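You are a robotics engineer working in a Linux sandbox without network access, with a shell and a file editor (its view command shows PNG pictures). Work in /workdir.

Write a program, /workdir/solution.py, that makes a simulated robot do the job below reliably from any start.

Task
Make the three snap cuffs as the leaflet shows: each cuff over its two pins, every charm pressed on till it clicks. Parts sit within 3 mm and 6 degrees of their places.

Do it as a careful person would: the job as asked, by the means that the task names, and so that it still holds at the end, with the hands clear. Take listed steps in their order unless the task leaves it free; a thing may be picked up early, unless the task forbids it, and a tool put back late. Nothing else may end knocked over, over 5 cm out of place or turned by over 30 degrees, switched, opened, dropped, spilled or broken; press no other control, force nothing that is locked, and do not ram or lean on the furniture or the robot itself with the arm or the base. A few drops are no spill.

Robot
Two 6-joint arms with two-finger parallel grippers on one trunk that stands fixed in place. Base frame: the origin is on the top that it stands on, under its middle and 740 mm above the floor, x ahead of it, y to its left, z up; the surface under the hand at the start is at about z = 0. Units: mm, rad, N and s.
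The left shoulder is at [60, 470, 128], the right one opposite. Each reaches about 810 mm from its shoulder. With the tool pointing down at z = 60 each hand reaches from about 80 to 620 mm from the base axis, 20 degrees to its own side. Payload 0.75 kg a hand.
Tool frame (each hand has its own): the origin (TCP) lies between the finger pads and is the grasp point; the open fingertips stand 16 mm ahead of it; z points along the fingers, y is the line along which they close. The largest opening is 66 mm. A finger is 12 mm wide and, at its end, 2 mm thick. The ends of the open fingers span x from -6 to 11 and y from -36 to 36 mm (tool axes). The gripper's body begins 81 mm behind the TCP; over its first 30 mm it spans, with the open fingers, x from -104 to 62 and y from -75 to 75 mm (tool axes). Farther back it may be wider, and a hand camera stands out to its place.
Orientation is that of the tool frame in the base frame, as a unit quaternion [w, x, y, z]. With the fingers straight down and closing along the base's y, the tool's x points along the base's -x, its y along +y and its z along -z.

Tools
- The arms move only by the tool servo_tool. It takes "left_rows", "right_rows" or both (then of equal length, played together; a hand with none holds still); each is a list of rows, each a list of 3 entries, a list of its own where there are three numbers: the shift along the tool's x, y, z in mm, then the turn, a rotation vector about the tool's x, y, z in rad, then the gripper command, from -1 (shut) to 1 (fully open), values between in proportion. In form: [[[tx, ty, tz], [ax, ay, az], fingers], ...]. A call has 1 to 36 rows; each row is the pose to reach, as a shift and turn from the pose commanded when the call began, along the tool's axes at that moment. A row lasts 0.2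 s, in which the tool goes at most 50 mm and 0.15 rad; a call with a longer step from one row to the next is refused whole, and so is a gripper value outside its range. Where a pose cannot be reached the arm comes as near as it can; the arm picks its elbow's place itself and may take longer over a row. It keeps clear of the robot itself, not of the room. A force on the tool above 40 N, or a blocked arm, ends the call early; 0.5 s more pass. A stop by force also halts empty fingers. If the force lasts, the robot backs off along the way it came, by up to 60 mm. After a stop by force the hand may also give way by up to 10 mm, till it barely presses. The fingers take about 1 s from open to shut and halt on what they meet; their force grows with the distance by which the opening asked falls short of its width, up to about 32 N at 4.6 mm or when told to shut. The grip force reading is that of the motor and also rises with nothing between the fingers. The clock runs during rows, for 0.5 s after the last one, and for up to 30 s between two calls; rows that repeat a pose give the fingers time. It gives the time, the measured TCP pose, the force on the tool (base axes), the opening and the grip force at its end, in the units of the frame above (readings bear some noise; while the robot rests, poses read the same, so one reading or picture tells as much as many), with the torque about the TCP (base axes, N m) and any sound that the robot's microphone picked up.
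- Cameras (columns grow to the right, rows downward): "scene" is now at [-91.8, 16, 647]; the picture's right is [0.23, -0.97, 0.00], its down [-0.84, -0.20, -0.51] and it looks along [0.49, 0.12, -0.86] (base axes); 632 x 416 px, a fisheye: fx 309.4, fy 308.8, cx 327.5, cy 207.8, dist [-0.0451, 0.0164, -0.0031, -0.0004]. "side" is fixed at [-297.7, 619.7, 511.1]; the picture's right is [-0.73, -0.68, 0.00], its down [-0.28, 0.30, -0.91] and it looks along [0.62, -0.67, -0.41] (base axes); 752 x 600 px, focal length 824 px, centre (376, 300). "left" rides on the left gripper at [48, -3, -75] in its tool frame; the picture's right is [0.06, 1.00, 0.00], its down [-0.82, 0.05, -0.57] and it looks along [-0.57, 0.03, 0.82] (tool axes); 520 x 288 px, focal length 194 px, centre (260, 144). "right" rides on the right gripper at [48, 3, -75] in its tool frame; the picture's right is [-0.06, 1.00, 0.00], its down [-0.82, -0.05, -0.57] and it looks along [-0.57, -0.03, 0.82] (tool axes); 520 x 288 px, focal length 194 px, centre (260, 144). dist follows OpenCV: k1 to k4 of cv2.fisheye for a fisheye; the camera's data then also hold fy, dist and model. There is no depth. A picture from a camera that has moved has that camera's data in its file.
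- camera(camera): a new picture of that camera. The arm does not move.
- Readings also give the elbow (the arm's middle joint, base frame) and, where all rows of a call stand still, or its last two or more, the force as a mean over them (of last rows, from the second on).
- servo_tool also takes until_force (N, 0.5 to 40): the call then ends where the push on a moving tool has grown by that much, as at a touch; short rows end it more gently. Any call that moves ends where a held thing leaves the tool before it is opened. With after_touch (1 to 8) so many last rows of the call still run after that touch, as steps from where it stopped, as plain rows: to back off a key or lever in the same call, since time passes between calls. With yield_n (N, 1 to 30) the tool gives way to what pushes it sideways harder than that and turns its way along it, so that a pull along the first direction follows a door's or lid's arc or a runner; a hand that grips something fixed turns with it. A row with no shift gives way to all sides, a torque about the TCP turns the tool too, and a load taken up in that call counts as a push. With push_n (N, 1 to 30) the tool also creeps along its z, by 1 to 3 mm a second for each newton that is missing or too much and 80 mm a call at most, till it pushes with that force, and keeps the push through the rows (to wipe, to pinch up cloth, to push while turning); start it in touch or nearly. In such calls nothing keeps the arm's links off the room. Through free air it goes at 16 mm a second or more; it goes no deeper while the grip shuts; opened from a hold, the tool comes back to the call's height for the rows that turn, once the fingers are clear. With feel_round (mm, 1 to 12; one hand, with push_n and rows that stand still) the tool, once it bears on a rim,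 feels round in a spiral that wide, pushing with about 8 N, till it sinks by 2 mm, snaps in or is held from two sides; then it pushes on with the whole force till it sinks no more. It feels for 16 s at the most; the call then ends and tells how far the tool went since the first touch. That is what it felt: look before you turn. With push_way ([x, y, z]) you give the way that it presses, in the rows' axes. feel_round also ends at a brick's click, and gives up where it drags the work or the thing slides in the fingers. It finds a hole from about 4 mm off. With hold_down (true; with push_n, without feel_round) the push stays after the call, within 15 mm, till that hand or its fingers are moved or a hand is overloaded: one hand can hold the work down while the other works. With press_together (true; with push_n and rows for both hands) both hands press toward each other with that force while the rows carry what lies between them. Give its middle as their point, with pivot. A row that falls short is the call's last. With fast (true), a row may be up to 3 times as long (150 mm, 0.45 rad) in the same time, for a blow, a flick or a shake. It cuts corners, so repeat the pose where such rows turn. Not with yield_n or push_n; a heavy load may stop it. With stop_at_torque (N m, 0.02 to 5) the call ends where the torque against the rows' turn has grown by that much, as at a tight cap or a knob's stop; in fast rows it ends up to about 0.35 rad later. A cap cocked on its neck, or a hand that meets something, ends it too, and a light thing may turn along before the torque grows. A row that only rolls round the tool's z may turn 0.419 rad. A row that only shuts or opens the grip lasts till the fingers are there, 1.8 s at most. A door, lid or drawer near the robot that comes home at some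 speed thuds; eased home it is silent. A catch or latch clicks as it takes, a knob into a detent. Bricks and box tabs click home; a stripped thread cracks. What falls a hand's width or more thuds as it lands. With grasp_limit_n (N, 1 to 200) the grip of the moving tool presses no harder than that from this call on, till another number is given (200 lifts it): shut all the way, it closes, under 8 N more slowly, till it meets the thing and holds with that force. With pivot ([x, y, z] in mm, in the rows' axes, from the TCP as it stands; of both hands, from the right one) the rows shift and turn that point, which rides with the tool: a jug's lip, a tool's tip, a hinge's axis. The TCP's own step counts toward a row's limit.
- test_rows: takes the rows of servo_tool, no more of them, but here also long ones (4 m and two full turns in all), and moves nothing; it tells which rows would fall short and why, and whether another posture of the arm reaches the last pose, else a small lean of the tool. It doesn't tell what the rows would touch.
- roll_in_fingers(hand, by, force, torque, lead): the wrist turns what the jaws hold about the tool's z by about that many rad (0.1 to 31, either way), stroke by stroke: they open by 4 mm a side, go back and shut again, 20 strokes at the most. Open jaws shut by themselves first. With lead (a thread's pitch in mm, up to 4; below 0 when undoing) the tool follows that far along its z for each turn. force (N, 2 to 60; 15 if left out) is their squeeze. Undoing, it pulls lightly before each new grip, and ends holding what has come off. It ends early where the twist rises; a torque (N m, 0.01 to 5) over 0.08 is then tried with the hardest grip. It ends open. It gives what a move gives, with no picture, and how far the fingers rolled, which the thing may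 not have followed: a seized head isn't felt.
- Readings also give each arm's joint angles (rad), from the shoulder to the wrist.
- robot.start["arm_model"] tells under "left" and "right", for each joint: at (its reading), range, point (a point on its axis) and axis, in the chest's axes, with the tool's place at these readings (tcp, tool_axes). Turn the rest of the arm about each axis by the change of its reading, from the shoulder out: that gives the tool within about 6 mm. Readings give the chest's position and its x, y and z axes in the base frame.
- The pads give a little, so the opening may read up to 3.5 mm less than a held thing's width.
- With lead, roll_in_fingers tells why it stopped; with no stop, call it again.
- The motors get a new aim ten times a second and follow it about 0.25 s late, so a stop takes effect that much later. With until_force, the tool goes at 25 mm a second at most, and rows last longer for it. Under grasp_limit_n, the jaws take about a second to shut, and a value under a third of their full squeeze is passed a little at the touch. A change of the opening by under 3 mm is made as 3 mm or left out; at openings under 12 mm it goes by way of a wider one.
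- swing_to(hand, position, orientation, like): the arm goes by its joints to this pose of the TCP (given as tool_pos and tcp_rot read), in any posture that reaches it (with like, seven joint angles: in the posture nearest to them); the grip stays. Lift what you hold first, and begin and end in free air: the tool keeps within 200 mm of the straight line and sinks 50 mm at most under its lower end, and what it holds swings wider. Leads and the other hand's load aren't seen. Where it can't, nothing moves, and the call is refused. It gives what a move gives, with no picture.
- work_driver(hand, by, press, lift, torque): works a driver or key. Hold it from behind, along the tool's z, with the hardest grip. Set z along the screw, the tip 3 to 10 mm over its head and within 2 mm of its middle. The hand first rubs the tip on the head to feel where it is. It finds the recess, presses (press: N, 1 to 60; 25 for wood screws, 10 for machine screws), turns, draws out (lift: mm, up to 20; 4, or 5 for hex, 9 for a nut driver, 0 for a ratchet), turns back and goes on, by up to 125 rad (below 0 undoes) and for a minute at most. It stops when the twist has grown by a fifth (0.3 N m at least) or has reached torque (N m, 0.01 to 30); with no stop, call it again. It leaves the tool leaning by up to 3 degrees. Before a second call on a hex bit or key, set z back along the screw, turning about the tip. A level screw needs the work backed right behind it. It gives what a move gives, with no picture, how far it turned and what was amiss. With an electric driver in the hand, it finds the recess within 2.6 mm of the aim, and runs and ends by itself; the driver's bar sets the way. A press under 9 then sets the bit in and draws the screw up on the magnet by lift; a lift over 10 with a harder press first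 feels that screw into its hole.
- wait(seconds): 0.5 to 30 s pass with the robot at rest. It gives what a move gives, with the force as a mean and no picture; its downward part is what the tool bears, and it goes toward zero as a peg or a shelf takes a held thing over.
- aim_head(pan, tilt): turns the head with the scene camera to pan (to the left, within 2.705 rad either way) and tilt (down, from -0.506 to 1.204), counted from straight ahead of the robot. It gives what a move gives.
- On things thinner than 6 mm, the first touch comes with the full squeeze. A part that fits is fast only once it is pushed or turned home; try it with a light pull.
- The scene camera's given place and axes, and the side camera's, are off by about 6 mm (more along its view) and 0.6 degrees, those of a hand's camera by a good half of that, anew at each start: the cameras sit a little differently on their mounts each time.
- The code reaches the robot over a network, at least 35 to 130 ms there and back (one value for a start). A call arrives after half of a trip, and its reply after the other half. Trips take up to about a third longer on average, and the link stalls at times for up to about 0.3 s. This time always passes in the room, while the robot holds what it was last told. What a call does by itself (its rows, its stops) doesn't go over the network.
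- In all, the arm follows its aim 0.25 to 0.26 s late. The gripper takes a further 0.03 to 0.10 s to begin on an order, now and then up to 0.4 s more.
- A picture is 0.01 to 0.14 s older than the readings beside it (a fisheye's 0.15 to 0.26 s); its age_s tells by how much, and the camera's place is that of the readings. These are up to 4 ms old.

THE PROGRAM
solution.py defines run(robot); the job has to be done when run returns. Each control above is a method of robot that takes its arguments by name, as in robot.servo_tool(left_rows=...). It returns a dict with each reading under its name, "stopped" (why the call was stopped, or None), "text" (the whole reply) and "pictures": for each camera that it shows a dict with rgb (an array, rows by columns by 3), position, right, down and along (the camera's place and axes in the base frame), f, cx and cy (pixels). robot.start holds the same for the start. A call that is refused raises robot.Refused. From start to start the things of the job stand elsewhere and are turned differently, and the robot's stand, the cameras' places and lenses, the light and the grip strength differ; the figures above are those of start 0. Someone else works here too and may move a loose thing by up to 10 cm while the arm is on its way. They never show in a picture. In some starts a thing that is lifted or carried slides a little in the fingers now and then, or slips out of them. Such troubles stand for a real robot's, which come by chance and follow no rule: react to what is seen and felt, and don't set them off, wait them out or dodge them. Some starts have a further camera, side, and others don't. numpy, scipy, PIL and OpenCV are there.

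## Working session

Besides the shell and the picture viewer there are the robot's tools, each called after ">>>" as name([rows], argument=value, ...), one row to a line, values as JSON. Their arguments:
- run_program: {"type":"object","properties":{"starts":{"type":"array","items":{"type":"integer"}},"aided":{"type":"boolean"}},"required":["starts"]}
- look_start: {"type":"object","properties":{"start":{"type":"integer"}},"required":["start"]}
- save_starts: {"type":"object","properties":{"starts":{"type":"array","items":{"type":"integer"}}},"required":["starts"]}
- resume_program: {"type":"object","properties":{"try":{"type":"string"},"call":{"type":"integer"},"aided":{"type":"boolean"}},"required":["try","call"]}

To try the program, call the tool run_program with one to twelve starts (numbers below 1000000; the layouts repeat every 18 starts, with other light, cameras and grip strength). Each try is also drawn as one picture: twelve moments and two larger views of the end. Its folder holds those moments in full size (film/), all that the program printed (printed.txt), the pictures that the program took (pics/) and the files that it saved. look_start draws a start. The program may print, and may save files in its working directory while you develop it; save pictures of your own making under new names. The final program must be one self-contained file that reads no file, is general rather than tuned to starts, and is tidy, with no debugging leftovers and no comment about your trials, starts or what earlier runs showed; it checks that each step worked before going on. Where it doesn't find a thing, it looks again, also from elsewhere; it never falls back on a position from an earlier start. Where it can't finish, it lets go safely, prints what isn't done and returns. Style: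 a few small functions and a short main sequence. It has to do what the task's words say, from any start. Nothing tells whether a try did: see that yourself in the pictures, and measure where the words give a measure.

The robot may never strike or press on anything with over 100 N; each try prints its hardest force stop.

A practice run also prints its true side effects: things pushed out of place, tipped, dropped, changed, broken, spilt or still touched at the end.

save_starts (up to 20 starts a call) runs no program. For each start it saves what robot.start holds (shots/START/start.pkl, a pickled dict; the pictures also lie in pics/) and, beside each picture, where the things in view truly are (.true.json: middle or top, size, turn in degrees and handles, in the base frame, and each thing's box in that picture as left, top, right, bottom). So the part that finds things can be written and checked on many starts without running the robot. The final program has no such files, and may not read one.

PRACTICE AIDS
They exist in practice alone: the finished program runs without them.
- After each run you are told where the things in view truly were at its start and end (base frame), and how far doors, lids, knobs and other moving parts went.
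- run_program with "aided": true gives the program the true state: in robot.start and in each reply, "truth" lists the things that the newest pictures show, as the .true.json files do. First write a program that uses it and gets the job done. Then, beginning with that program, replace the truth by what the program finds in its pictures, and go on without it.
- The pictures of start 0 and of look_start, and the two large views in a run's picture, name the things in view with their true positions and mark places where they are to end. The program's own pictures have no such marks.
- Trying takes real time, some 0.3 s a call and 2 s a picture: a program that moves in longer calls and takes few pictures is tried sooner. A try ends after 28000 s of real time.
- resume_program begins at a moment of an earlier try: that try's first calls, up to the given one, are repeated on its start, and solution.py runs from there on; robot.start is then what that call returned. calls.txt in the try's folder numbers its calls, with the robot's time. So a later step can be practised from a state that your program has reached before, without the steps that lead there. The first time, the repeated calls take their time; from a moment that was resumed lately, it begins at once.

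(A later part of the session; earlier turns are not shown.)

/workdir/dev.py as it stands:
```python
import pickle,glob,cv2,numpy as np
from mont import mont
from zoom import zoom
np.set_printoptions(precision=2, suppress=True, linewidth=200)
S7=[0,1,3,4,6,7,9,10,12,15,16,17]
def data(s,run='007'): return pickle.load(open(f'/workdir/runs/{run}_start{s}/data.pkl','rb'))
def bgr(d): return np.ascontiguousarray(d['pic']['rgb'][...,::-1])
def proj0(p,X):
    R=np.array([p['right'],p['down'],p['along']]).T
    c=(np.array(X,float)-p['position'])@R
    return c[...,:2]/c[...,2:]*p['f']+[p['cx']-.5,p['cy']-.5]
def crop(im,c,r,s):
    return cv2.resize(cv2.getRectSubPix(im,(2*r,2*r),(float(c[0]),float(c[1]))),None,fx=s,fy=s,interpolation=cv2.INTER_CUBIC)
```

```bash
cd /workdir; ls; ls src runs; cat mk; wc -l src/*.py; cat src/a_base.py src/b_vision.py
```

```text
__pycache__
cal7.pkl
cal7b.pkl
charms7.pkl
dev.py
e1.py
e2.py
e3.py
e4.py
e5.py
e6.py
e7.py
jig7.pkl
jig7b.pkl
lib0.py
load.py
mk
mkcharms.py
mont.py
mount.pkl
mounts7.pkl
pics
replay.py
runs
shots
solution.py
src
start0
t.py
v
vis.py
zoom.py
runs:
002_start0
003_start0
004_start1
005_start1
006_start1
007_start0
007_start1
007_start10
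007_start12
007_start15
007_start16
007_start17
007_start3
007_start4
007_start6
007_start7
007_start9
008_start0
008_start3
009_start3
010_start0
010_start3
010_start9
011_start3
012_start0
013_start4

src:
a_base.py
b_vision.py
c_arm.py
d_calibrate.py
dbg.py
e_charmvision.py
x1.py
x2.py
x3.py
x4.py
#!/bin/bash
cd /workdir; cat src/[a-h]_*.py src/dbg.py "$@" > solution.py; python -m py_compile solution.py
   57 src/a_base.py
  193 src/b_vision.py
  172 src/c_arm.py
   77 src/d_calibrate.py
    6 src/dbg.py
   63 src/e_charmvision.py
   14 src/x1.py
   12 src/x2.py
   10 src/x3.py
   27 src/x4.py
  631 total
import itertools

import cv2
import numpy as np
from numpy.linalg import inv, norm
from scipy.optimize import least_squares
from scipy.spatial.transform import Rotation

# ---------------------------------------------------------------- geometry (mm, rad)

def rot(v):
    return Rotation.from_rotvec(v).as_matrix()


def rotvec(R):
    return Rotation.from_matrix(R[:3, :3]).as_rotvec()


def unit(v):
    return np.asarray(v, float) / (norm(v, axis=-1, keepdims=True) + 1e-12)


def pose(p=(0, 0, 0), R=np.eye(3)):
    T = np.eye(4)
    T[:3, :3], T[:3, 3] = R[:3, :3], p
    return T


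def nudge(x):
    return pose(x[:3], rot(x[3:6]))


def apply(T, X):
    return np.asarray(X, float) @ T[:3, :3].T + T[:3, 3]


def shifted(T, d):
    return pose(T[:3, 3] + d, T)


def gap(A, B):
    """Shift and turn from pose A to pose B, in base axes."""
    return np.r_[B[:3, 3] - A[:3, 3], rotvec(B[:3, :3] @ A[:3, :3].T)]


def heading(T):
    return np.arctan2(T[1, 0], T[0, 0])


def downward(yaw, lean=0.0):
    """Fingers down, turned by yaw about the vertical and leaning toward the camera's side (degrees)."""
    return rot([0, 0, np.radians(yaw)]) @ rot([0, np.radians(lean), 0]) @ np.diag([-1.0, 1, -1])


UP = np.array([0, 0, 1.0])
TIP = pose([3, 0, 16])
JOINTS = [0, 1, 3, 4, 5, 6]


# ---------------------------------------------------------------- pictures and outline fitting

def sample(image, uv):
    flat = uv.reshape(-1, uv.shape[-2], 2).astype("f4")
    values = cv2.remap(image, flat, None, cv2.INTER_LINEAR, borderMode=cv2.BORDER_REPLICATE)
    return values.reshape(uv.shape[:-1] + image.shape[2:])


def camera_pose(picture):
    return pose(picture["position"], np.transpose([picture[k] for k in ("right", "down", "along")]))


class View:
    """A picture as logs of red, green, blue and their maximum, the camera's pose, and the part that the fingers leave free."""

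    def __init__(self, picture, camera):
        self.picture, self.camera = picture, camera
        self.image = np.log(np.dstack([picture["rgb"], picture["rgb"].max(-1)]).astype("f4") + 25)
        self.free = np.pad(np.ones(np.subtract(self.image.shape[:2], 6), "f4"), 3)

    def project(self, X):
        p, c = self.picture, apply(inv(self.camera), X)
        uv = c[..., :2] / np.maximum(c[..., 2:], 1)
        if "dist" in p:
            angle = np.arctan(norm(uv, axis=-1, keepdims=True))
            uv = unit(uv) * angle * (1 + sum(k * angle ** (2 * i + 2) for i, k in enumerate(p["dist"])))
        return uv * [p["f"], p.get("fy", p["f"])] + [p["cx"] - 0.5, p["cy"] - 0.5]

    def hide(self, X):
        cv2.fillPoly(self.free, [self.project(X).round().astype("i4")], 0)
        cv2.polylines(self.free, [self.project(X).round().astype("i4")], True, 0, 7)

    def contrast(self, uv, normal, tint, width=1.5):
        return ((sample(self.image, uv - width * normal) - sample(self.image, uv + width * normal)) * tint).sum(-1)

    def edges(self, uv, normal, tint, reach):
        """Offset of the nearest strong fall of each tint along each normal, and its weight."""
        s = np.arange(-reach - 1.5, reach + 1.6, 0.5)
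        profile = (sample(self.image, uv[:, None] + s[:, None] * normal[:, None]) * tint[:, None]).sum(-1)
        fall, s = np.maximum(profile[:, :-3] - profile[:, 3:], 0), s[:-3] + 0.75
        best = np.argmax(fall * np.exp(-0.5 * (s / (1.2 * reach)) ** 2), 1)
        peak = fall[np.arange(len(best)), best]
        w = np.maximum(fall - 0.6 * peak[:, None], 0) * (abs(s - s[best, None]) < 2.1) + 1e-9
        return w @ s / w.sum(1), np.minimum(peak / 0.1, 1) * (sample(self.free, uv) > 0.99)


def line(a, b, count):
    """Edge points, each with a second point just ahead of it; the inside lies to their right."""
    points = np.linspace(a, b, 2 * count + 1)[1::2]
    return np.stack([points, points + 0.1 * unit(np.subtract(b, a))], 1)


def rectangle(x, half_x, half_y, z, step):
    corners = np.array([[x - half_x, half_y, z], [x + half_x, half_y, z], [x + half_x, -half_y, z], [x - half_x, -half_y, z]])
    return np.concatenate([line(a, b, max(4, int(norm(b - a) / step))) for a, b in zip(corners, np.roll(corners, -1, 0))])


def circle(x, radius, z, count):
    a = -(np.arange(count)[:, None] + [0, 0.01]) * 2 * np.pi / count
    return np.stack([x + radius * np.cos(a), radius * np.sin(a), z + 0 * a], -1)


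def normals(uv):
    return unit(uv[:, 1] - uv[:, 0])[:, ::-1] * [1, -1]


def fit(outline, measure, sigma, reaches, x=None):
    """Robustly fit the parameters of outline(x) to edges; gives x, its information and the misses."""
    sigma = np.asarray(sigma, float)
    x, prior = np.zeros(len(sigma)) if x is None else x, np.diag(sigma ** -2)
    for reach in reaches:
        uv = outline(x)
        normal = normals(uv)
        offset, weight = measure(uv[:, 0], normal, reach)
        J = np.stack([((outline(x + e) - uv)[:, 0] * normal).sum(1) / e.sum() for e in np.diag(sigma / 1000)], 1)
        step = np.zeros(len(x))
        for _ in range(6):
            weighted = J.T * 4 * weight / (1 + ((offset - J @ step) / max(0.5, reach / 4)) ** 2)
            step = np.linalg.solve(weighted @ J + prior, weighted @ offset - prior @ x)
        x = x + step
    return x, weighted @ J, (abs(offset - J @ step) < 0.8) & (weight > 0.4)


def locate(view, model, guess, sigma, search):
    """Pose of a model (edge points, tints) near a guess, its information, and the share of edges that agree."""
    points, tint = model
    ahead = apply(inv(view.camera) @ guess, points)[:, 0, 2] > 40
    points, tint = points[ahead], tint[ahead]

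    def outline(x):
        return view.project(apply(guess @ nudge(x), points))

    uv = outline(np.zeros(6))
    normal, middle, best = normals(uv), view.project(guess[:3, 3]), []
    steps = np.arange(-search, search + 1, 2.0)
    shifts = np.stack(np.meshgrid(steps, steps), -1).reshape(-1, 1, 2)
    for turn, scale in itertools.product(*(((-0.06, -0.03, 0, 0.03, 0.06),) * 2 if search > 16 else ((0,), (0,)))):
        moved = (uv[:, 0] - middle) @ rot(turn * UP)[:2, :2] * (1 + scale) + middle + shifts
        score = (np.clip(view.contrast(moved, normal, tint, 2), -0.2, 0.2) * sample(view.free, moved)).sum(1)
        best.append((score.max(), moved[score.argmax()]))
    found = max(best, key=lambda b: b[0])[1]
    x = fit(outline, lambda p, n, _: (((found - p) * n).sum(1), 0.02 * sample(view.free, found)), sigma, (20, 20))[0]
    x, information, agree = fit(outline, lambda p, n, r: view.edges(p, n, tint, r), sigma, (6, 4, 3, 2, 2), x)
    return guess @ nudge(x), information, agree.sum() / max(sample(view.free, outline(x)[:, 0]).sum(), 20)


def tinted(*parts):
    return np.concatenate([p for p, _ in parts]), np.concatenate([np.tile(t, (len(p), 1)) for p, t in parts])


# ---------------------------------------------------------------- the things

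CUFFS = {"brown": (46, ("teal", "yellow", "teal")),
         "black": (0, ("red", "white", "white", "red")),
         "beige": (-46, ("purple", "green", "purple"))}
WOOD, PALE, DARK, BRIGHT = (1.3, 0.3, -0.9, 0), (0.4, 0.7, 0.4, 0), (-0.33, -0.33, -0.33, 0), (0, 0, 0, 1)
RING_TINT = {"brown": (-0.5, 0, 1, 0), "black": BRIGHT, "beige": (-1.3, -0.3, 1.4, 0)}
LEATHER = {"brown": (-0.1, -0.45, -0.65), "black": (-0.8, -0.8, -0.7), "beige": (0.7, 0.52, 0.2)}
FINGER = np.concatenate([line([7.9, 7.9, -14], [5.3, 2.6, -1.4], 10), line([3.5, 0, 0], [-3.3, 0, 0], 5),
                         line([-5.3, 0.15, -1.5], [-15.5, 3.06, -30], 14)])
FINGER_SHADOW = np.array([[-26, 6, -60], [-4.8, 0, 0], [5, 0, 0], [5, 2, 0], [13.8, 19.7, -42], [13.8, 80, -42], [-43, 80, -60], [-43, 6, -60]])


def sockets(colour):
    count = len(CUFFS[colour][1])
    return 34 * (np.arange(count) - (count - 1) / 2)


def seat(jig, colour):
    """Pose of a cuff on its pins; a cuff's frame has x along it and its origin under its middle."""
    return jig @ pose([CUFFS[colour][0], 0, 20], rot(UP * np.pi / 2))


def rings(colour, places, eye):
    """Edges of socket rings that no side wall blurs from the eye."""
    points = np.concatenate([circle(x, 9, 7, 28) for x in places] + [circle(x, 3.1, 7, 10)[:, ::-1] for x in places])
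    facing = (np.cross(UP, unit(points[:, 1] - points[:, 0])) * unit(eye - points[:, 0])).sum(1)
    return points[facing < 0.2], RING_TINT[colour]


def jig_model(covered=()):
    ridges = [(rectangle(x, 9, 104, 20, 8), PALE) for colour, (x, _) in CUFFS.items() if colour not in covered]
    return tinted((rectangle(0, 70, 115, 12, 4), WOOD), *ridges)


def box(u, v, half_u, half_v):
    return np.clip(0.5 - np.maximum(abs(u) - half_u, abs(v) - half_v) / 2, 0, 1)


class Map:
    """The table from above, in cells of 2 mm, with colours relative to the bare table."""

    def __init__(self, view, z):
        self.x, self.y = np.mgrid[0:640:2, -560:400:2]
        image = sample(view.image, view.project(np.stack([self.x, self.y, z + 0 * self.x], -1)))[..., :3]
        self.image = image - np.median(image[40:230], (0, 1))

    def match(self, cues, turns, size=140):
        """Best place for a set of cues, each a map of likeness and a template that it should fill."""
        x, y = np.mgrid[-size:size + 1:2, -size:size + 1:2]
        best = []
        for a in np.radians(turns):
            score = 1
            for likeness, template in cues:
                kernel = template(x * np.cos(a) + y * np.sin(a), y * np.cos(a) - x * np.sin(a)).astype("f4")
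                kernel /= kernel[kernel > 0].sum()
                score = score * cv2.filter2D(likeness.astype("f4"), -1, kernel, borderType=cv2.BORDER_CONSTANT).clip(0)
            best.append((score.max(), self.x.flat[score.argmax()], self.y.flat[score.argmax()], a))
        score, x, y, a = max(best)
        return pose([x, y, 0], rot(a * UP)), score ** (1 / len(cues))

    def find_jig(self):
        wood = np.clip((self.image[..., 0] - self.image[..., 2]) / 0.35, 0, 1)
        return self.match([(wood, lambda u, v: 3 * box(u, v, 70, 115) - 2 * box(u, v, 84, 129))], np.arange(-30, 31, 1.5))

    def find_cuff(self, colour):
        def near_socket(u, v):
            return np.hypot(abs(u[..., None] - sockets(colour)).min(-1), v)

        miss = self.image - LEATHER[colour]
        light = miss.mean(-1)
        leather = np.exp(-(light / 0.6) ** 2 - (norm(miss - light[..., None], axis=-1) / 0.25) ** 2)
        metal = np.clip(1.3 - (self.image[..., 0] - self.image[..., 2]) / 0.3, 0, 1) * np.clip(1.5 + self.image[..., 2] / 0.3, 0, 1)
        return self.match([(leather, lambda u, v: 1.4 * box(u, v, 100, 9) * (near_socket(u, v) > 12) - 0.4 * box(u, v, 112, 20) * (near_socket(u, v) > 12)),
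                           (metal, lambda u, v: 1.15 * (near_socket(u, v) < 8) - 0.15 * box(u, v, 100, 8))], np.arange(-90, 90, 2.5))

    def find_leaflet(self, jig):
        """The leaflet's foot edge; its x points into the leaflet."""
        light = cv2.GaussianBlur(self.image.mean(-1), (0, 0), 1)
        rise = np.clip((np.roll(light, -2, 0) - np.roll(light, 2, 0)) / 0.25, -1, 1) * (self.x > jig[0, 3] + 90)
        return self.match([(rise, lambda u, v: box(u, v, 2, 205))], np.arange(-24, 25, 1.0), 210)
```

```bash
cd /workdir; cat src/c_arm.py src/d_calibrate.py src/e_charmvision.py src/dbg.py src/x4.py
```

```text
# ---------------------------------------------------------------- the arms

BODY = np.array([[x, side * y, z] for side in (1, -1) for x, y, z in ((-107, 22, -118), (-95, 22, -108), (59, 75, -97), (-30, 75, -97), (-35, 35, -216), (35, 35, -216))])


class Trouble(Exception):
    """A step did not work."""


class Chain:
    """Kinematics of one arm, from its joint angles to the point between its fingertips."""

    # Errors: six joint offsets, the hand's turn on the wrist, two sags, the arm's place on the map.
    SIGMA = np.array([0.025, 0.015, 0.015, 0.06, 0.03, 0.06, 0.005, 0.005, 0.005, 0.01, 0.01, 12, 12, 0.015])

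    def __init__(self, start, side):
        model, chest = start["arm_model"][side], np.array(start["chest position"])
        self.zero, self.range = np.array(model["at"])[JOINTS], np.array(model["range"])[JOINTS]
        self.points, self.axes = np.array(model["point"])[JOINTS] + chest, unit(np.array(model["axis"])[JOINTS])
        self.tip = pose(model["tcp"] + chest, rot(rotvec(np.array(model["tool_axes"]).T))) @ TIP

    def forward(self, q, errors=None):
        T, axes, points = np.eye(4), [], []
        if errors is not None:
            q = q + errors[:6] + np.r_[0, errors[9:11] * self.forward(q)[1][2, 1:3] / 500, 0, 0, 0]
            T = pose([errors[11], errors[12] - 300 * errors[13], 0], rot(errors[13] * UP))
        for axis, point, R in zip(self.axes, self.points, rot(self.axes * (q - self.zero)[:, None])):
            axes.append(T[:3, :3] @ axis)
            points.append(apply(T, point))
            T = T @ pose(point - R @ point, R)
        T = T @ self.tip if errors is None else T @ self.tip @ pose(R=rot(errors[6:9]))
        return T, np.vstack([np.cross(axes, T[:3, 3] - points).T, np.transpose(axes)])

    def wrist(self, T):
        return T[:3, 3] - 216 * T[:3, 2] - self.points[0]

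    def solve(self, goal, errors=None):
        """Joint angles for a pose, or None if it is out of reach."""
        weight, wrist = np.array([1, 1, 1, 200, 200, 200]), self.wrist(goal)
        waist = np.arctan2(wrist[1], wrist[0])
        roll = (waist - np.arctan2(-goal[0, 1], goal[1, 1]) + np.pi) % (2 * np.pi) - np.pi
        q = np.array([waist, 0.2, 1.4, 0, 1.4, roll])
        for _ in range(30):
            T, J = self.forward(q, errors)
            miss, J = gap(T, goal) * weight, J * weight[:, None]
            if norm(miss) < 0.03:
                return q
            step = np.linalg.solve(J.T @ J + 4 * np.eye(6), J.T @ miss)
            q = q + step * min(1, 0.4 / abs(step).max())
        return None


class Hand:
    def __init__(self, robot, side):
        self.robot, self.side, self.chain = robot, side, Chain(robot.start, side)
        self.sign = 1 if side == "left" else -1
        self.reply, self.width, self.bias = robot.start, 66.0, np.zeros(6)
        self.errors, self.sightings = np.zeros(len(Chain.SIGMA)), []
        self.aim, self.leaflet = self.read_pose(), pose([2000, 0, 0])
        self.mount = inv(self.aim) @ camera_pose(robot.start["pictures"][side])

    def read(self, name):
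        return np.array(self.reply[f"{self.side}_{name}"])

    def joints(self):
        return self.read("joint angles")[JOINTS]

    def read_pose(self):
        w, x, y, z = self.read("tcp_rot")
        return pose(self.read("tool_pos"), Rotation.from_quat([x, y, z, w]).as_matrix()) @ TIP

    def remainder(self):
        return inv(self.chain.forward(self.joints())[0]) @ self.read_pose()

    def pose(self):
        return self.chain.forward(self.joints(), self.errors)[0] @ self.remainder()

    def look(self):
        view = View(self.robot.camera(camera=self.side)["pictures"][self.side], self.pose() @ self.mount)
        for side in (1, -1):
            view.hide(apply(self.pose(), (FINGER_SHADOW + [0, self.read("width") / 2, 0]) * [1, side, 1]))
        view.free[250:] = 0
        return view

    def friction(self, q):
        """How far the aim must lie from each joint to hold it, and how much farther to move it."""
        reach = norm(self.chain.wrist(self.chain.forward(q)[0])[:2])
        return self.bias + [0, 0.0146 - 5.6e-5 * reach, 0, 0, 0, 0], np.array([2.5, 7 + 0.029 * reach, 6, 2.5, 3.5, 3.5]) * 1e-3

    def rows(self, aims):
        steps = [TIP @ inv(self.aim) @ aim @ inv(TIP) for aim in aims]
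        return [[T[:3, 3].tolist(), rotvec(T).tolist(), self.width / 33 - 1] for T in steps]

    def send(self, aims, **options):
        for i in range(0, len(aims), 30):
            part = aims[i:i + 30]
            self.reply = self.robot.servo_tool(**{self.side + "_rows": self.rows(part)}, **options)
            self.aim = part[-1]
            if self.reply["stopped"] or "out of reach" in self.reply["text"] or "push_n" in options:
                self.aim = self.chain.forward(self.joints() + self.friction(self.joints())[0])[0]
                break

    def path(self, start, q0, q1, speed):
        """A straight way to the joint angles q1 that turns the hand as the joints do."""
        begin, end = self.chain.forward(q0)[0], self.chain.forward(q1)[0]
        count = int(max(norm(gap(start, end)[:3]) / speed, norm(gap(start, end)[3:]) / 0.1, norm(q1 - q0) / 0.11)) + 1
        return [pose(start[:3, 3] + t * gap(start, end)[:3], rot((1 - t) * gap(begin, start)[3:]) @ self.chain.forward(q0 + t * (q1 - q0))[0][:3, :3])
                for t in np.arange(1, count + 1) / count]

    def joints_for(self, goal):
        q = self.chain.solve(goal @ inv(self.remainder()), self.errors)
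        if q is None:
            raise Trouble(f"the {self.side} hand cannot reach {goal[:3, 3].round()}")
        return q

    def move(self, *goals, speed=35, **options):
        """Go through the poses, with the joints' friction allowed for; gives the miss at the last."""
        aims, q = [self.aim], self.joints()
        for goal in goals:
            last, q = q, self.joints_for(goal)
            (rest, band), way = self.friction(q), np.clip((q - last) / 0.002, -1, 1)
            aims += self.path(aims[-1], last, q + rest + band * way, speed)
        self.send(aims[1:] + aims[-1:] * 3 + [self.chain.forward(q + rest)[0]], **options)
        if not self.reply["stopped"]:
            self.bias += 0.25 * np.clip(self.joints_for(goals[-1]) - self.joints(), -0.01, 0.01) * (abs(way) == 1)
        return gap(self.pose(), goals[-1])

    def settle(self, goal, within=0.6, turn=0.02):
        """Repeat a move until the hand stands right across, and about right in height."""
        for _ in range(8):
            miss = gap(self.pose(), goal)
            if norm(miss[:2]) < within and abs(miss[2]) < 1.5 and abs(miss[5]) < turn:
                break
            self.move(shifted(goal, -UP * miss[2] * (abs(miss[2]) < 1)))
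        return gap(self.pose(), goal)

    def grip(self, width, **options):
        self.width = width
        self.send([self.aim] * 3, **options)
        return float(self.read("width"))

    def fits(self, goal):
        """Whether the pose suits the joints and keeps the hand's body off the table and the leaflet."""
        body = apply(goal, BODY)
        into = apply(inv(self.leaflet), body)
        if body[:, 2].min() < 12 or ((into[:, 0] > 0.2 * into[:, 2] - 15) & (abs(into[:, 1]) < 240)).any():
            return False
        q = self.chain.solve(goal, self.errors) if norm(self.chain.wrist(goal)) < 596 else None
        return q is not None and (abs(q - self.chain.range.mean(1)) < np.diff(self.chain.range)[:, 0] / 2 - 0.08).all()

    def route(self, goal, height):
        """Up, across and down."""
        ends = [next((R for h in (height, 0.75 * height) if self.fits(R := shifted(T, UP * max(0, h - T[2, 3])))), None) for T in (self.pose(), goal)]
        return [T for T in ends if T is not None] + [goal]

    def can(self, *goals, height=90):
        """Whether the hand can travel to the first pose and move on through the others."""
        if not all(self.fits(goal) for goal in goals):
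            return False
        aims, q = [self.aim], self.joints()
        for goal in self.route(goals[0], height) + list(goals[1:]):
            last, q = q, self.joints_for(goal)
            aims += self.path(aims[-1], last, q, 35)[::-4][::-1]
        return "every row is in reach" in self.robot.test_rows(**{self.side + "_rows": self.rows(aims[1:][-36:])})["text"]

    def travel(self, goal, height=90):
        return self.move(*self.route(goal, height))

    def park(self):
        self.travel(pose([300, 470 * self.sign, 260], downward(0)))


# ---------------------------------------------------------------- calibration

def calibrate_camera(hand):
    """Find where the camera sits on the hand, from the fingers' outlines at two openings."""
    views, fingers = [], []
    for width in (66, 24):
        finger = FINGER + [0, hand.grip(width) / 2, 0]
        fingers.append(np.concatenate([finger[:, ::-1], finger * [1, -1, 1]]))
        views.append(View(hand.look().picture, hand.mount))
    tint = np.tile(DARK, (len(fingers[0]), 1))

    def outline(x):
        uv = views[0].project(apply(hand.mount @ inv(hand.mount @ nudge(x)), np.concatenate(fingers)))
        return uv + x[6] * normals(uv)[:, None]

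    def each(uv, normal):
        return zip(views, np.split(uv, 2), np.split(normal, 2))

    def score(x):
        uv = outline(x)
        return sum(np.minimum(view.contrast(p, n, tint), 0.15).sum() for view, p, n in each(uv[:, 0], normals(uv)))

    def measure(uv, normal, reach):
        return np.hstack([view.edges(p, n, tint, reach) for view, p, n in each(uv, normal)]) * [[1], [3]]

    across = np.arange(-7.5, 8, 1.5)
    x = max((np.r_[d, 0, 0, 0, 0] for d in itertools.product(across, across, range(-12, 13, 4))), key=score)
    x, _, agree = fit(outline, measure, [3, 3, 5, 0.005, 0.005, 0.005, 0.4], (3, 2, 2, 2), x)
    if agree.mean() > 0.85:
        hand.mount = hand.mount @ nudge(x)
    return agree.mean() > 0.85


def learn(hand, jig, seen, information):
    """Refit the arm's errors, so that all sightings of the jig so far put it in its place."""
    noise = np.diag([0.4, 0.4, 0.4, 0.002, 0.002, 0.002]) ** 2
    weight = np.linalg.cholesky(inv(inv(information + 1e-4 * np.eye(6)) + noise)).T
    hand.sightings.append((hand.joints(), hand.remainder() @ inv(hand.pose()) @ seen, weight))

    def misses(x):
        return np.concatenate([x] + [w @ gap(np.eye(4), inv(jig) @ hand.chain.forward(q, x * Chain.SIGMA)[0] @ T) for q, T, w in hand.sightings])

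    hand.errors = least_squares(misses, hand.errors / Chain.SIGMA, loss="soft_l1", f_scale=2, max_nfev=6).x * Chain.SIGMA


def calibrate(hand, jig):
    """Look at the jig from several sides to learn how far the arm truly is from its readings."""
    postures = ((-5, 110, 140, -90, 10), (30, 50, 110, -50, 10), (-10, 110, 75, -90, 0), (-45, 0, 120, 0, 30),
                (-35, -30, 75, 25, 10), (0, 20, 75, -60, -15), (20, 30, 110, -150, 20))
    mounted = False
    for x, y, z, yaw, lean in postures:
        goal = jig @ pose([x, y * hand.sign, z], downward(yaw * hand.sign, lean))
        if hand.chain.solve(goal, hand.errors) is None:
            continue
        hand.travel(goal, 0)
        mounted = mounted or calibrate_camera(hand)
        if mounted:
            hand.grip(66) if hand.width < 66 else None
            seen, information, share = locate(hand.look(), jig_model(), jig, [15, 15, 15, 0.08, 0.08, 0.08], 12 if len(hand.sightings) > 1 else 30)
            print(hand.side, 'share %.2f' % share, gap(jig, seen) * [1, 1, 1, 57, 57, 57])  # DEBUG
            if share > 0.6:
                learn(hand, jig, seen, information)
    if len(hand.sightings) < 3:
        raise Trouble(f"the {hand.side} hand could not be calibrated on the jig")


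def survey(robot, hands):
    """A picture of the whole table, with both arms out of the way."""
    for hand in hands:
        if hand.pose()[1, 3] * hand.sign < 450 or hand.pose()[2, 3] < 200:
            hand.park()
    robot.aim_head(pan=0, tilt=1.05)
    robot.wait(seconds=0.5)
    picture = robot.camera(camera="scene")["pictures"]["scene"]
    return View(picture, camera_pose(picture))


# ---------------------------------------------------------------- seeing charms
# A charm's frame lies in the middle of the bright face that it turns upward, with z out of that face.

RIM = 9.5


def facing(point, axis):
    turn = np.cross(UP, axis)
    return pose(point, rot(unit(turn) * np.arctan2(norm(turn), axis[2])))


def on_level(view, uv, z):
    """Where the rays through pixels meet the level z."""
    p = view.picture
    ray = np.concatenate([(uv - [p["cx"] - 0.5, p["cy"] - 0.5]) / p["f"], np.ones_like(uv[..., :1])], -1) @ view.camera[:3, :3].T
    return view.camera[:3, 3] + ray * (z - view.camera[2, 3]) / ray[..., 2:]


TILTS = [UP] + [rot(a * UP) @ rot([0, 0.5, 0]) @ UP for a in np.arange(8) * np.pi / 4]


def rim_scores(view, point, axis, shifts):
    uv = view.project(apply(facing(point, axis), circle(0, RIM, 0, 24)))
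    moved = uv[:, 0] + shifts[:, None]
    return (np.clip(view.contrast(moved, normals(uv), BRIGHT, 1.5), -0.15, 0.25) * sample(view.free, moved)).mean(1) / 0.25


def spot(view, point, reach):
    """The best rim within reach (mm) of a point: its middle at the point's height, and its score."""
    pixels = reach * view.picture["f"] / apply(inv(view.camera), point)[2]
    steps = np.arange(-pixels, pixels + 0.1, 1.5)
    shifts = np.stack(np.meshgrid(steps, steps), -1).reshape(-1, 2)
    score = np.max([rim_scores(view, point, axis, shifts) for axis in TILTS], 0)
    best = np.argmax(score - 0.15 * (norm(shifts, axis=1) / pixels) ** 2)
    return on_level(view, view.project(point) + shifts[best], point[2]), score[best]


def fit_rim(views, points, sigma_z=6.0):
    """Pose of a rim from views in which it was spotted at these points, and the share of edges that agree."""
    ring, count = circle(0, 1, 0, 36), len(views)
    rays = [unit(p - view.camera[:3, 3]) for view, p in zip(views, points)]
    across = [np.eye(3) - np.outer(r, r) for r in rays] + [np.outer(UP, UP) / sigma_z ** 2]
    middle = np.linalg.solve(sum(across), sum(a @ p for a, p in zip(across, list(points) + [points[-1]])))
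    tint = np.tile(BRIGHT, (len(ring), 1))

    def outline(x):
        rim = apply(pose(middle + x[:3], rot([x[3], x[4], 0])), ring * (RIM + x[5]))
        return np.concatenate([view.project(rim) + shift for view, shift in zip(views, x[6:].reshape(-1, 2))])

    def measure(uv, normal, reach):
        return np.hstack([view.edges(p, n, tint, reach) for view, p, n in zip(views, np.split(uv, count), np.split(normal, count))])

    def attempt(axis):
        x = np.r_[0, 0, 0, np.cross(UP, axis)[:2], 0, np.ravel([v.project(p) - v.project(middle) for v, p in zip(views, points)])]
        x, _, agree = fit(outline, measure, np.r_[10, 10, sigma_z, 0.5, 0.5, 0.3, np.full(2 * count, 0.7)], (3, 2, 1.5, 1.5), x)
        uv = outline(x)
        offset, weight = measure(uv[:, 0], normals(uv), 1.5)
        return (weight / (1 + (offset / 0.5) ** 2)).mean(), x, agree.mean()

    _, x, share = max((attempt(axis) for axis in TILTS[:1] + TILTS[1::2]), key=lambda a: a[0])
    return pose(middle + x[:3], rot([x[3], x[4], 0])), share, x[5]
import pickle
np.set_printoptions(precision=2, suppress=True, linewidth=200)
DEG=np.array([1,1,1,57.3,57.3,57.3])
def said(h): return [l for l in h.reply['text'].split('\n') if not l.startswith(('left','right','clock','chest','head'))]
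def state(h,tag): print(tag,h.pose()[:3,3],'w',h.read('width'),'F',h.read('force'),h.reply['stopped'],said(h))
def keep(name,**k): pickle.dump({a:(dict(picture=b.picture,camera=b.camera,free=b.free>0) if isinstance(b,View) else b) for a,b in k.items()},open(name+'.pkl','wb'))
def find_rings(view,colour,guess,sigma,search):
    return locate(view,tinted(rings(colour,sockets(colour),apply(inv(guess),view.camera[:3,3]))),guess,sigma,search)
def run(robot):
    L,R=Hand(robot,'left'),Hand(robot,'right')
    scene=survey(robot,(L,R));jig,_=Map(scene,10).find_jig();calibrate(L,jig);print((L.errors/Chain.SIGMA).round(1))
    m=Map(scene,21);n=0
    for colour in CUFFS:
        cuff=shifted(m.find_cuff(colour)[0],UP*16);O=pose(R=downward(0))
        L.width=40;L.travel(shifted(cuff@O,UP*60),90)
        for h,s in ((25,24),(0,8)):
            v=L.look();c2,_,sh=find_rings(v,colour,cuff,[10,10,1.5,.01,.01,.06],s);print(colour,'share %.2f'%sh,gap(cuff,c2)*DEG);cuff=c2;keep('c%d'%n,v=v,T=cuff,colour=colour);n+=1
            L.width=38;print(L.settle(shifted(cuff@O,UP*(h-2)),1.5 if h else 1)*DEG)
        L.grip(0);state(L,'grip');held=inv(L.pose())@cuff
        L.move(shifted(L.pose(),UP*45),speed=15)
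        goal=seat(jig,colour)@pose(R=rot(UP*np.pi))
        L.move(shifted(goal@inv(held),[-40,40,70]),shifted(goal@inv(held),UP*25),speed=25)
        for h in (25,13):
            v=L.look();c2,_,sh=find_rings(v,colour,L.pose()@held,[3,1,2,.02,.05,.02],6);print('held share %.2f'%sh,gap(held,inv(L.pose())@c2)*DEG);held=inv(L.pose())@c2
            v.hide(apply(c2,[[x,y,4] for x,y in ((-104,-14),(104,-14),(104,14),(-104,14))if 1]).clip(-1e9,1e9)) if 0 else None
            j2,_,sh=locate(v,jig_model(list(CUFFS)[:list(CUFFS).index(colour)+1]),jig,[2,2,2,.006,.006,.006],4);print('jig share %.2f'%sh,gap(jig,j2)*DEG)
            keep('c%d'%n,v=v,T=c2,colour=colour,jig=j2);n+=1
            goal=seat(j2,colour)@pose(R=rot(UP*np.pi))
            print(L.settle(shifted(goal@inv(held),UP*12),.5,.004)*DEG)
        L.move(shifted(goal@inv(held),-UP*1),speed=2.5);state(L,'down');print(gap(goal,L.pose()@held)*DEG)
        keep('c%d'%n,v=L.look(),T=L.pose()@held,colour=colour,jig=j2);n+=1
        L.grip(36);L.move(shifted(L.pose(),UP*40));keep('c%d'%n,v=L.look(),T=goal,colour=colour,jig=j2);n+=1
    L.park()
```

```bash
cd /workdir; cat load.py; cat t.py; cat replay.py; cat mont.py; cat zoom.py; ls shots/0 shots/0/pics; cat shots/0/pics/000_scene.true.json | head -c 5000
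```

```text
import glob,pickle,time
for f in sorted(glob.glob('/workdir/src/[a-h]_*.py')): exec(compile(open(f).read(),f,'exec'))
from dev import S7,data,bgr,mont,zoom,crop
np.set_printoptions(precision=2, suppress=True, linewidth=200)
def got(path):
    k=pickle.load(open(path,'rb'))
    for a,b in k.items():
        if isinstance(b,dict) and 'camera' in b: k[a]=View(b['picture'],b['camera']);k[a].free=b['free'].astype('f4')
    return k
def draw(v,Xs,s=2,box=(0,0,520,250)):
    im=cv2.resize(v.picture['rgb'][box[1]:box[3],box[0]:box[2],::-1],None,fx=s,fy=s,interpolation=cv2.INTER_CUBIC)
    for X,col in zip(Xs,[(0,0,255),(255,0,0),(0,200,0),(0,255,255)]*9):
        uv=v.project(X[:,0] if X.ndim==3 else X)
        for u in uv[sample(v.free,uv)>.5]: cv2.circle(im,tuple(((u-box[:2]+.5)*s).astype(int)),1,col,-1)
    return im
def charms7():
    out=pickle.load(open('/workdir/charms7.pkl','rb'))
    for k in out:
        b=k['v'];k['v']=View(b['picture'],b['camera']);k['v'].free=b['free'].astype('f4')
    return out
from load import *
for s in S7:
    d=data(s)['data'][0];v=View(d['pic'],camera_pose(d['pic']));m=Map(v,0);T,sc=m.find_leaflet(pose([300 if s!=16 else 255,0,0]));tr=[x for x in d['truth'] if 'cuff leaflet' in x['name']][0]
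    print(s,apply(inv(T),tr['centre']),np.degrees(heading(T))-tr['yaw']-90,'%.2f'%sc,end=' | ')
print();print(Chain(data(0)['start'],'right').range)
from load import *
MOUNTS=pickle.load(open('mounts7.pkl','rb'))
class Fake:
    def __init__(s,start): s.start=start
    def camera(s,camera): return {'pictures':{camera:s.pic}}
def hand_at(h,d):
    h.reply=d['r'];h.robot.pic=d['pic'];return h.look()
def hands(s,D):
    out={}
    for side in ('left','right'):
        h=Hand(Fake(D['start']),side);h.mount=inv(TIP)@MOUNTS[s,side];out[side]=h
    return out
if __name__=='__main__':
    res={}
    for s in S7:
        D=data(s);H=hands(s,D);d=D['data'][0];jig=Map(View(d['pic'],camera_pose(d['pic'])),10).find_jig()[0];o=''
        for d in D['data']:
            if d['tag']=='jig':
                h=H[d['cam']];seen,info,share=locate(hand_at(h,d),jig_model(),jig,[15,15,15,.08,.08,.08],12 if len(h.sightings)>1 else 30)
                o+=' %s%.0f(%.0f)'%(h.side[0] if not h.sightings else '',share*100,norm(gap(jig,seen)[:3]))
                if share>.6: learn(h,jig,seen,info)
        print(s,o);res[s]=dict(jig=jig,**{k:h.errors for k,h in H.items()})
    pickle.dump(res,open('cal7b.pkl','wb'))
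import sys,cv2,numpy as np
def mont(files,cols,out,scale=1.0,crop=None,label=True):
    ims=[]
    for f in files:
        im=cv2.imread(f) if isinstance(f,str) else f
        if crop: im=im[crop[1]:crop[3],crop[0]:crop[2]]
        if scale!=1: im=cv2.resize(im,None,fx=scale,fy=scale,interpolation=cv2.INTER_CUBIC if scale>1 else cv2.INTER_AREA)
        im=im.copy()
        if label and isinstance(f,str): cv2.putText(im,f[-34:],(4,14),0,0.45,(0,255,255),1)
        ims.append(im)
    h=max(i.shape[0] for i in ims);w=max(i.shape[1] for i in ims)
    rows=(len(ims)+cols-1)//cols
    M=np.zeros((rows*h,cols*w,3),np.uint8)
    for k,i in enumerate(ims): M[k//cols*h:k//cols*h+i.shape[0],k%cols*w:k%cols*w+i.shape[1]]=i
    cv2.imwrite(out,M)
if __name__=='__main__':
    mont(sys.argv[4:],int(sys.argv[2]),sys.argv[1],float(sys.argv[3]))
import sys,cv2,numpy as np
def zoom(im,box,s,grid=10):
    x0,y0,x1,y1=box
    z=cv2.resize(im[y0:y1,x0:x1],None,fx=s,fy=s,interpolation=cv2.INTER_CUBIC)
    for x in range((x0//grid+1)*grid,x1,grid):
        X=int((x-x0+.5)*s);cv2.line(z,(X,0),(X,8),(0,0,255),1)
        if x%(2*grid)==0: cv2.putText(z,str(x),(X-12,22),0,0.4,(0,0,255),1)
    for y in range((y0//grid+1)*grid,y1,grid):
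        Y=int((y-y0+.5)*s);cv2.line(z,(0,Y),(8,Y),(0,0,255),1)
        if y%(2*grid)==0: cv2.putText(z,str(y),(10,Y+4),0,0.4,(0,0,255),1)
    return z
if __name__=='__main__':
    cv2.imwrite('v/z.png',zoom(cv2.imread(sys.argv[1]),list(map(int,sys.argv[2:6])),int(sys.argv[6])))
shots/0:
pics
start.pkl

shots/0/pics:
000_left.json
000_left.png
000_left.true.json
000_right.json
000_right.png
000_right.true.json
000_scene.json
000_scene.png
000_scene.true.json
000_side.json
000_side.png
000_side.true.json
{"time_s": 0.0, "things": [{"name": "brown leather cuff", "centre": [356.0, 185.0, 20.0], "size": [204.0, 24.0, 7.0], "yaw": 19.0, "tilt": 0, "foot_top_z": [16.0, 23.0], "box": [293, 143, 307, 208]}, {"name": "black leather cuff", "centre": [328.0, 265.0, 20.0], "size": [204.0, 24.0, 7.0], "yaw": 19.0, "tilt": 0, "foot_top_z": [16.0, 23.0], "box": [262, 146, 274, 211]}, {"name": "beige leather cuff", "centre": [342.0, 225.0, 20.0], "size": [204.0, 24.0, 7.0], "yaw": 19.0, "tilt": 0, "foot_top_z": [16.0, 23.0], "box": [278, 144, 291, 209]}, {"name": "teal snap charm", "centre": [324.0, 4.0, 19.0], "size": [19.0, 19.0, 13.0], "yaw": 10.0, "tilt": 0, "foot_top_z": [12.0, 25.0]}, {"name": "yellow snap charm", "centre": [164.0, -53.0, 7.0], "size": [19.0, 19.0, 13.0], "yaw": -123.0, "tilt": 0, "foot_top_z": [0.0, 13.0], "box": [376, 259, 386, 268]}, {"name": "teal snap charm", "centre": [438.0, -206.0, 7.0], "size": [19.0, 19.0, 13.0], "yaw": -95.0, "tilt": 0, "foot_top_z": [0.0, 13.0]}, {"name": "red snap charm", "centre": [348.0, -277.0, 15.0], "size": [19.0, 19.0, 13.0], "yaw": -75.0, "tilt": 0, "foot_top_z": [8.0, 21.0], "box": [471, 208, 477, 215]}, {"name": "white snap charm", "centre": [299.0, -130.0, 13.0], "size": [19.0, 19.0, 13.0], "yaw": -133.0, "tilt": 30, "foot_top_z":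 [1.0, 26.0]}, {"name": "white snap charm", "centre": [157.0, -115.0, 7.0], "size": [19.0, 19.0, 13.0], "yaw": 87.0, "tilt": 0, "foot_top_z": [0.0, 13.0], "box": [403, 267, 412, 277]}, {"name": "red snap charm", "centre": [183.0, 37.0, 7.0], "size": [19.0, 19.0, 13.0], "yaw": -165.0, "tilt": 0, "foot_top_z": [0.0, 13.0], "box": [338, 243, 348, 252]}, {"name": "purple snap charm", "centre": [281.0, 15.0, 19.0], "size": [19.0, 19.0, 13.0], "yaw": 57.0, "tilt": 0, "foot_top_z": [12.0, 25.0]}, {"name": "green snap charm", "centre": [458.0, -375.0, 7.0], "size": [19.0, 19.0, 13.0], "yaw": 90.0, "tilt": 0, "foot_top_z": [0.0, 13.0]}, {"name": "purple snap charm", "centre": [321.0, -405.0, 7.0], "size": [19.0, 19.0, 13.0], "yaw": -180.0, "tilt": 0, "foot_top_z": [0.0, 13.0], "box": [510, 227, 517, 234]}, {"name": "charm board", "centre": [279.0, -251.0, 7.0], "size": [124.0, 160.0, 14.0], "yaw": -96.0, "tilt": 0, "foot_top_z": [0.0, 14.0], "box": [435, 201, 486, 274]}, {"name": "cuff leaflet", "centre": [576.0, 95.0, 133.0], "size": [420.0, 193.0, 265.0], "yaw": -89.0, "tilt": 0, "foot_top_z": [0.0, 265.0], "box": [272, 33, 449, 163]}, {"name": "cuff rest", "centre": [342.0, 225.0, 8.0], "size": [120.0, 170.0, 16.0], "yaw": -71.0, "tilt": 0, "foot_top_z": [0.0, 16.0], "box": [261, 151, 310, 208]}]}
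```

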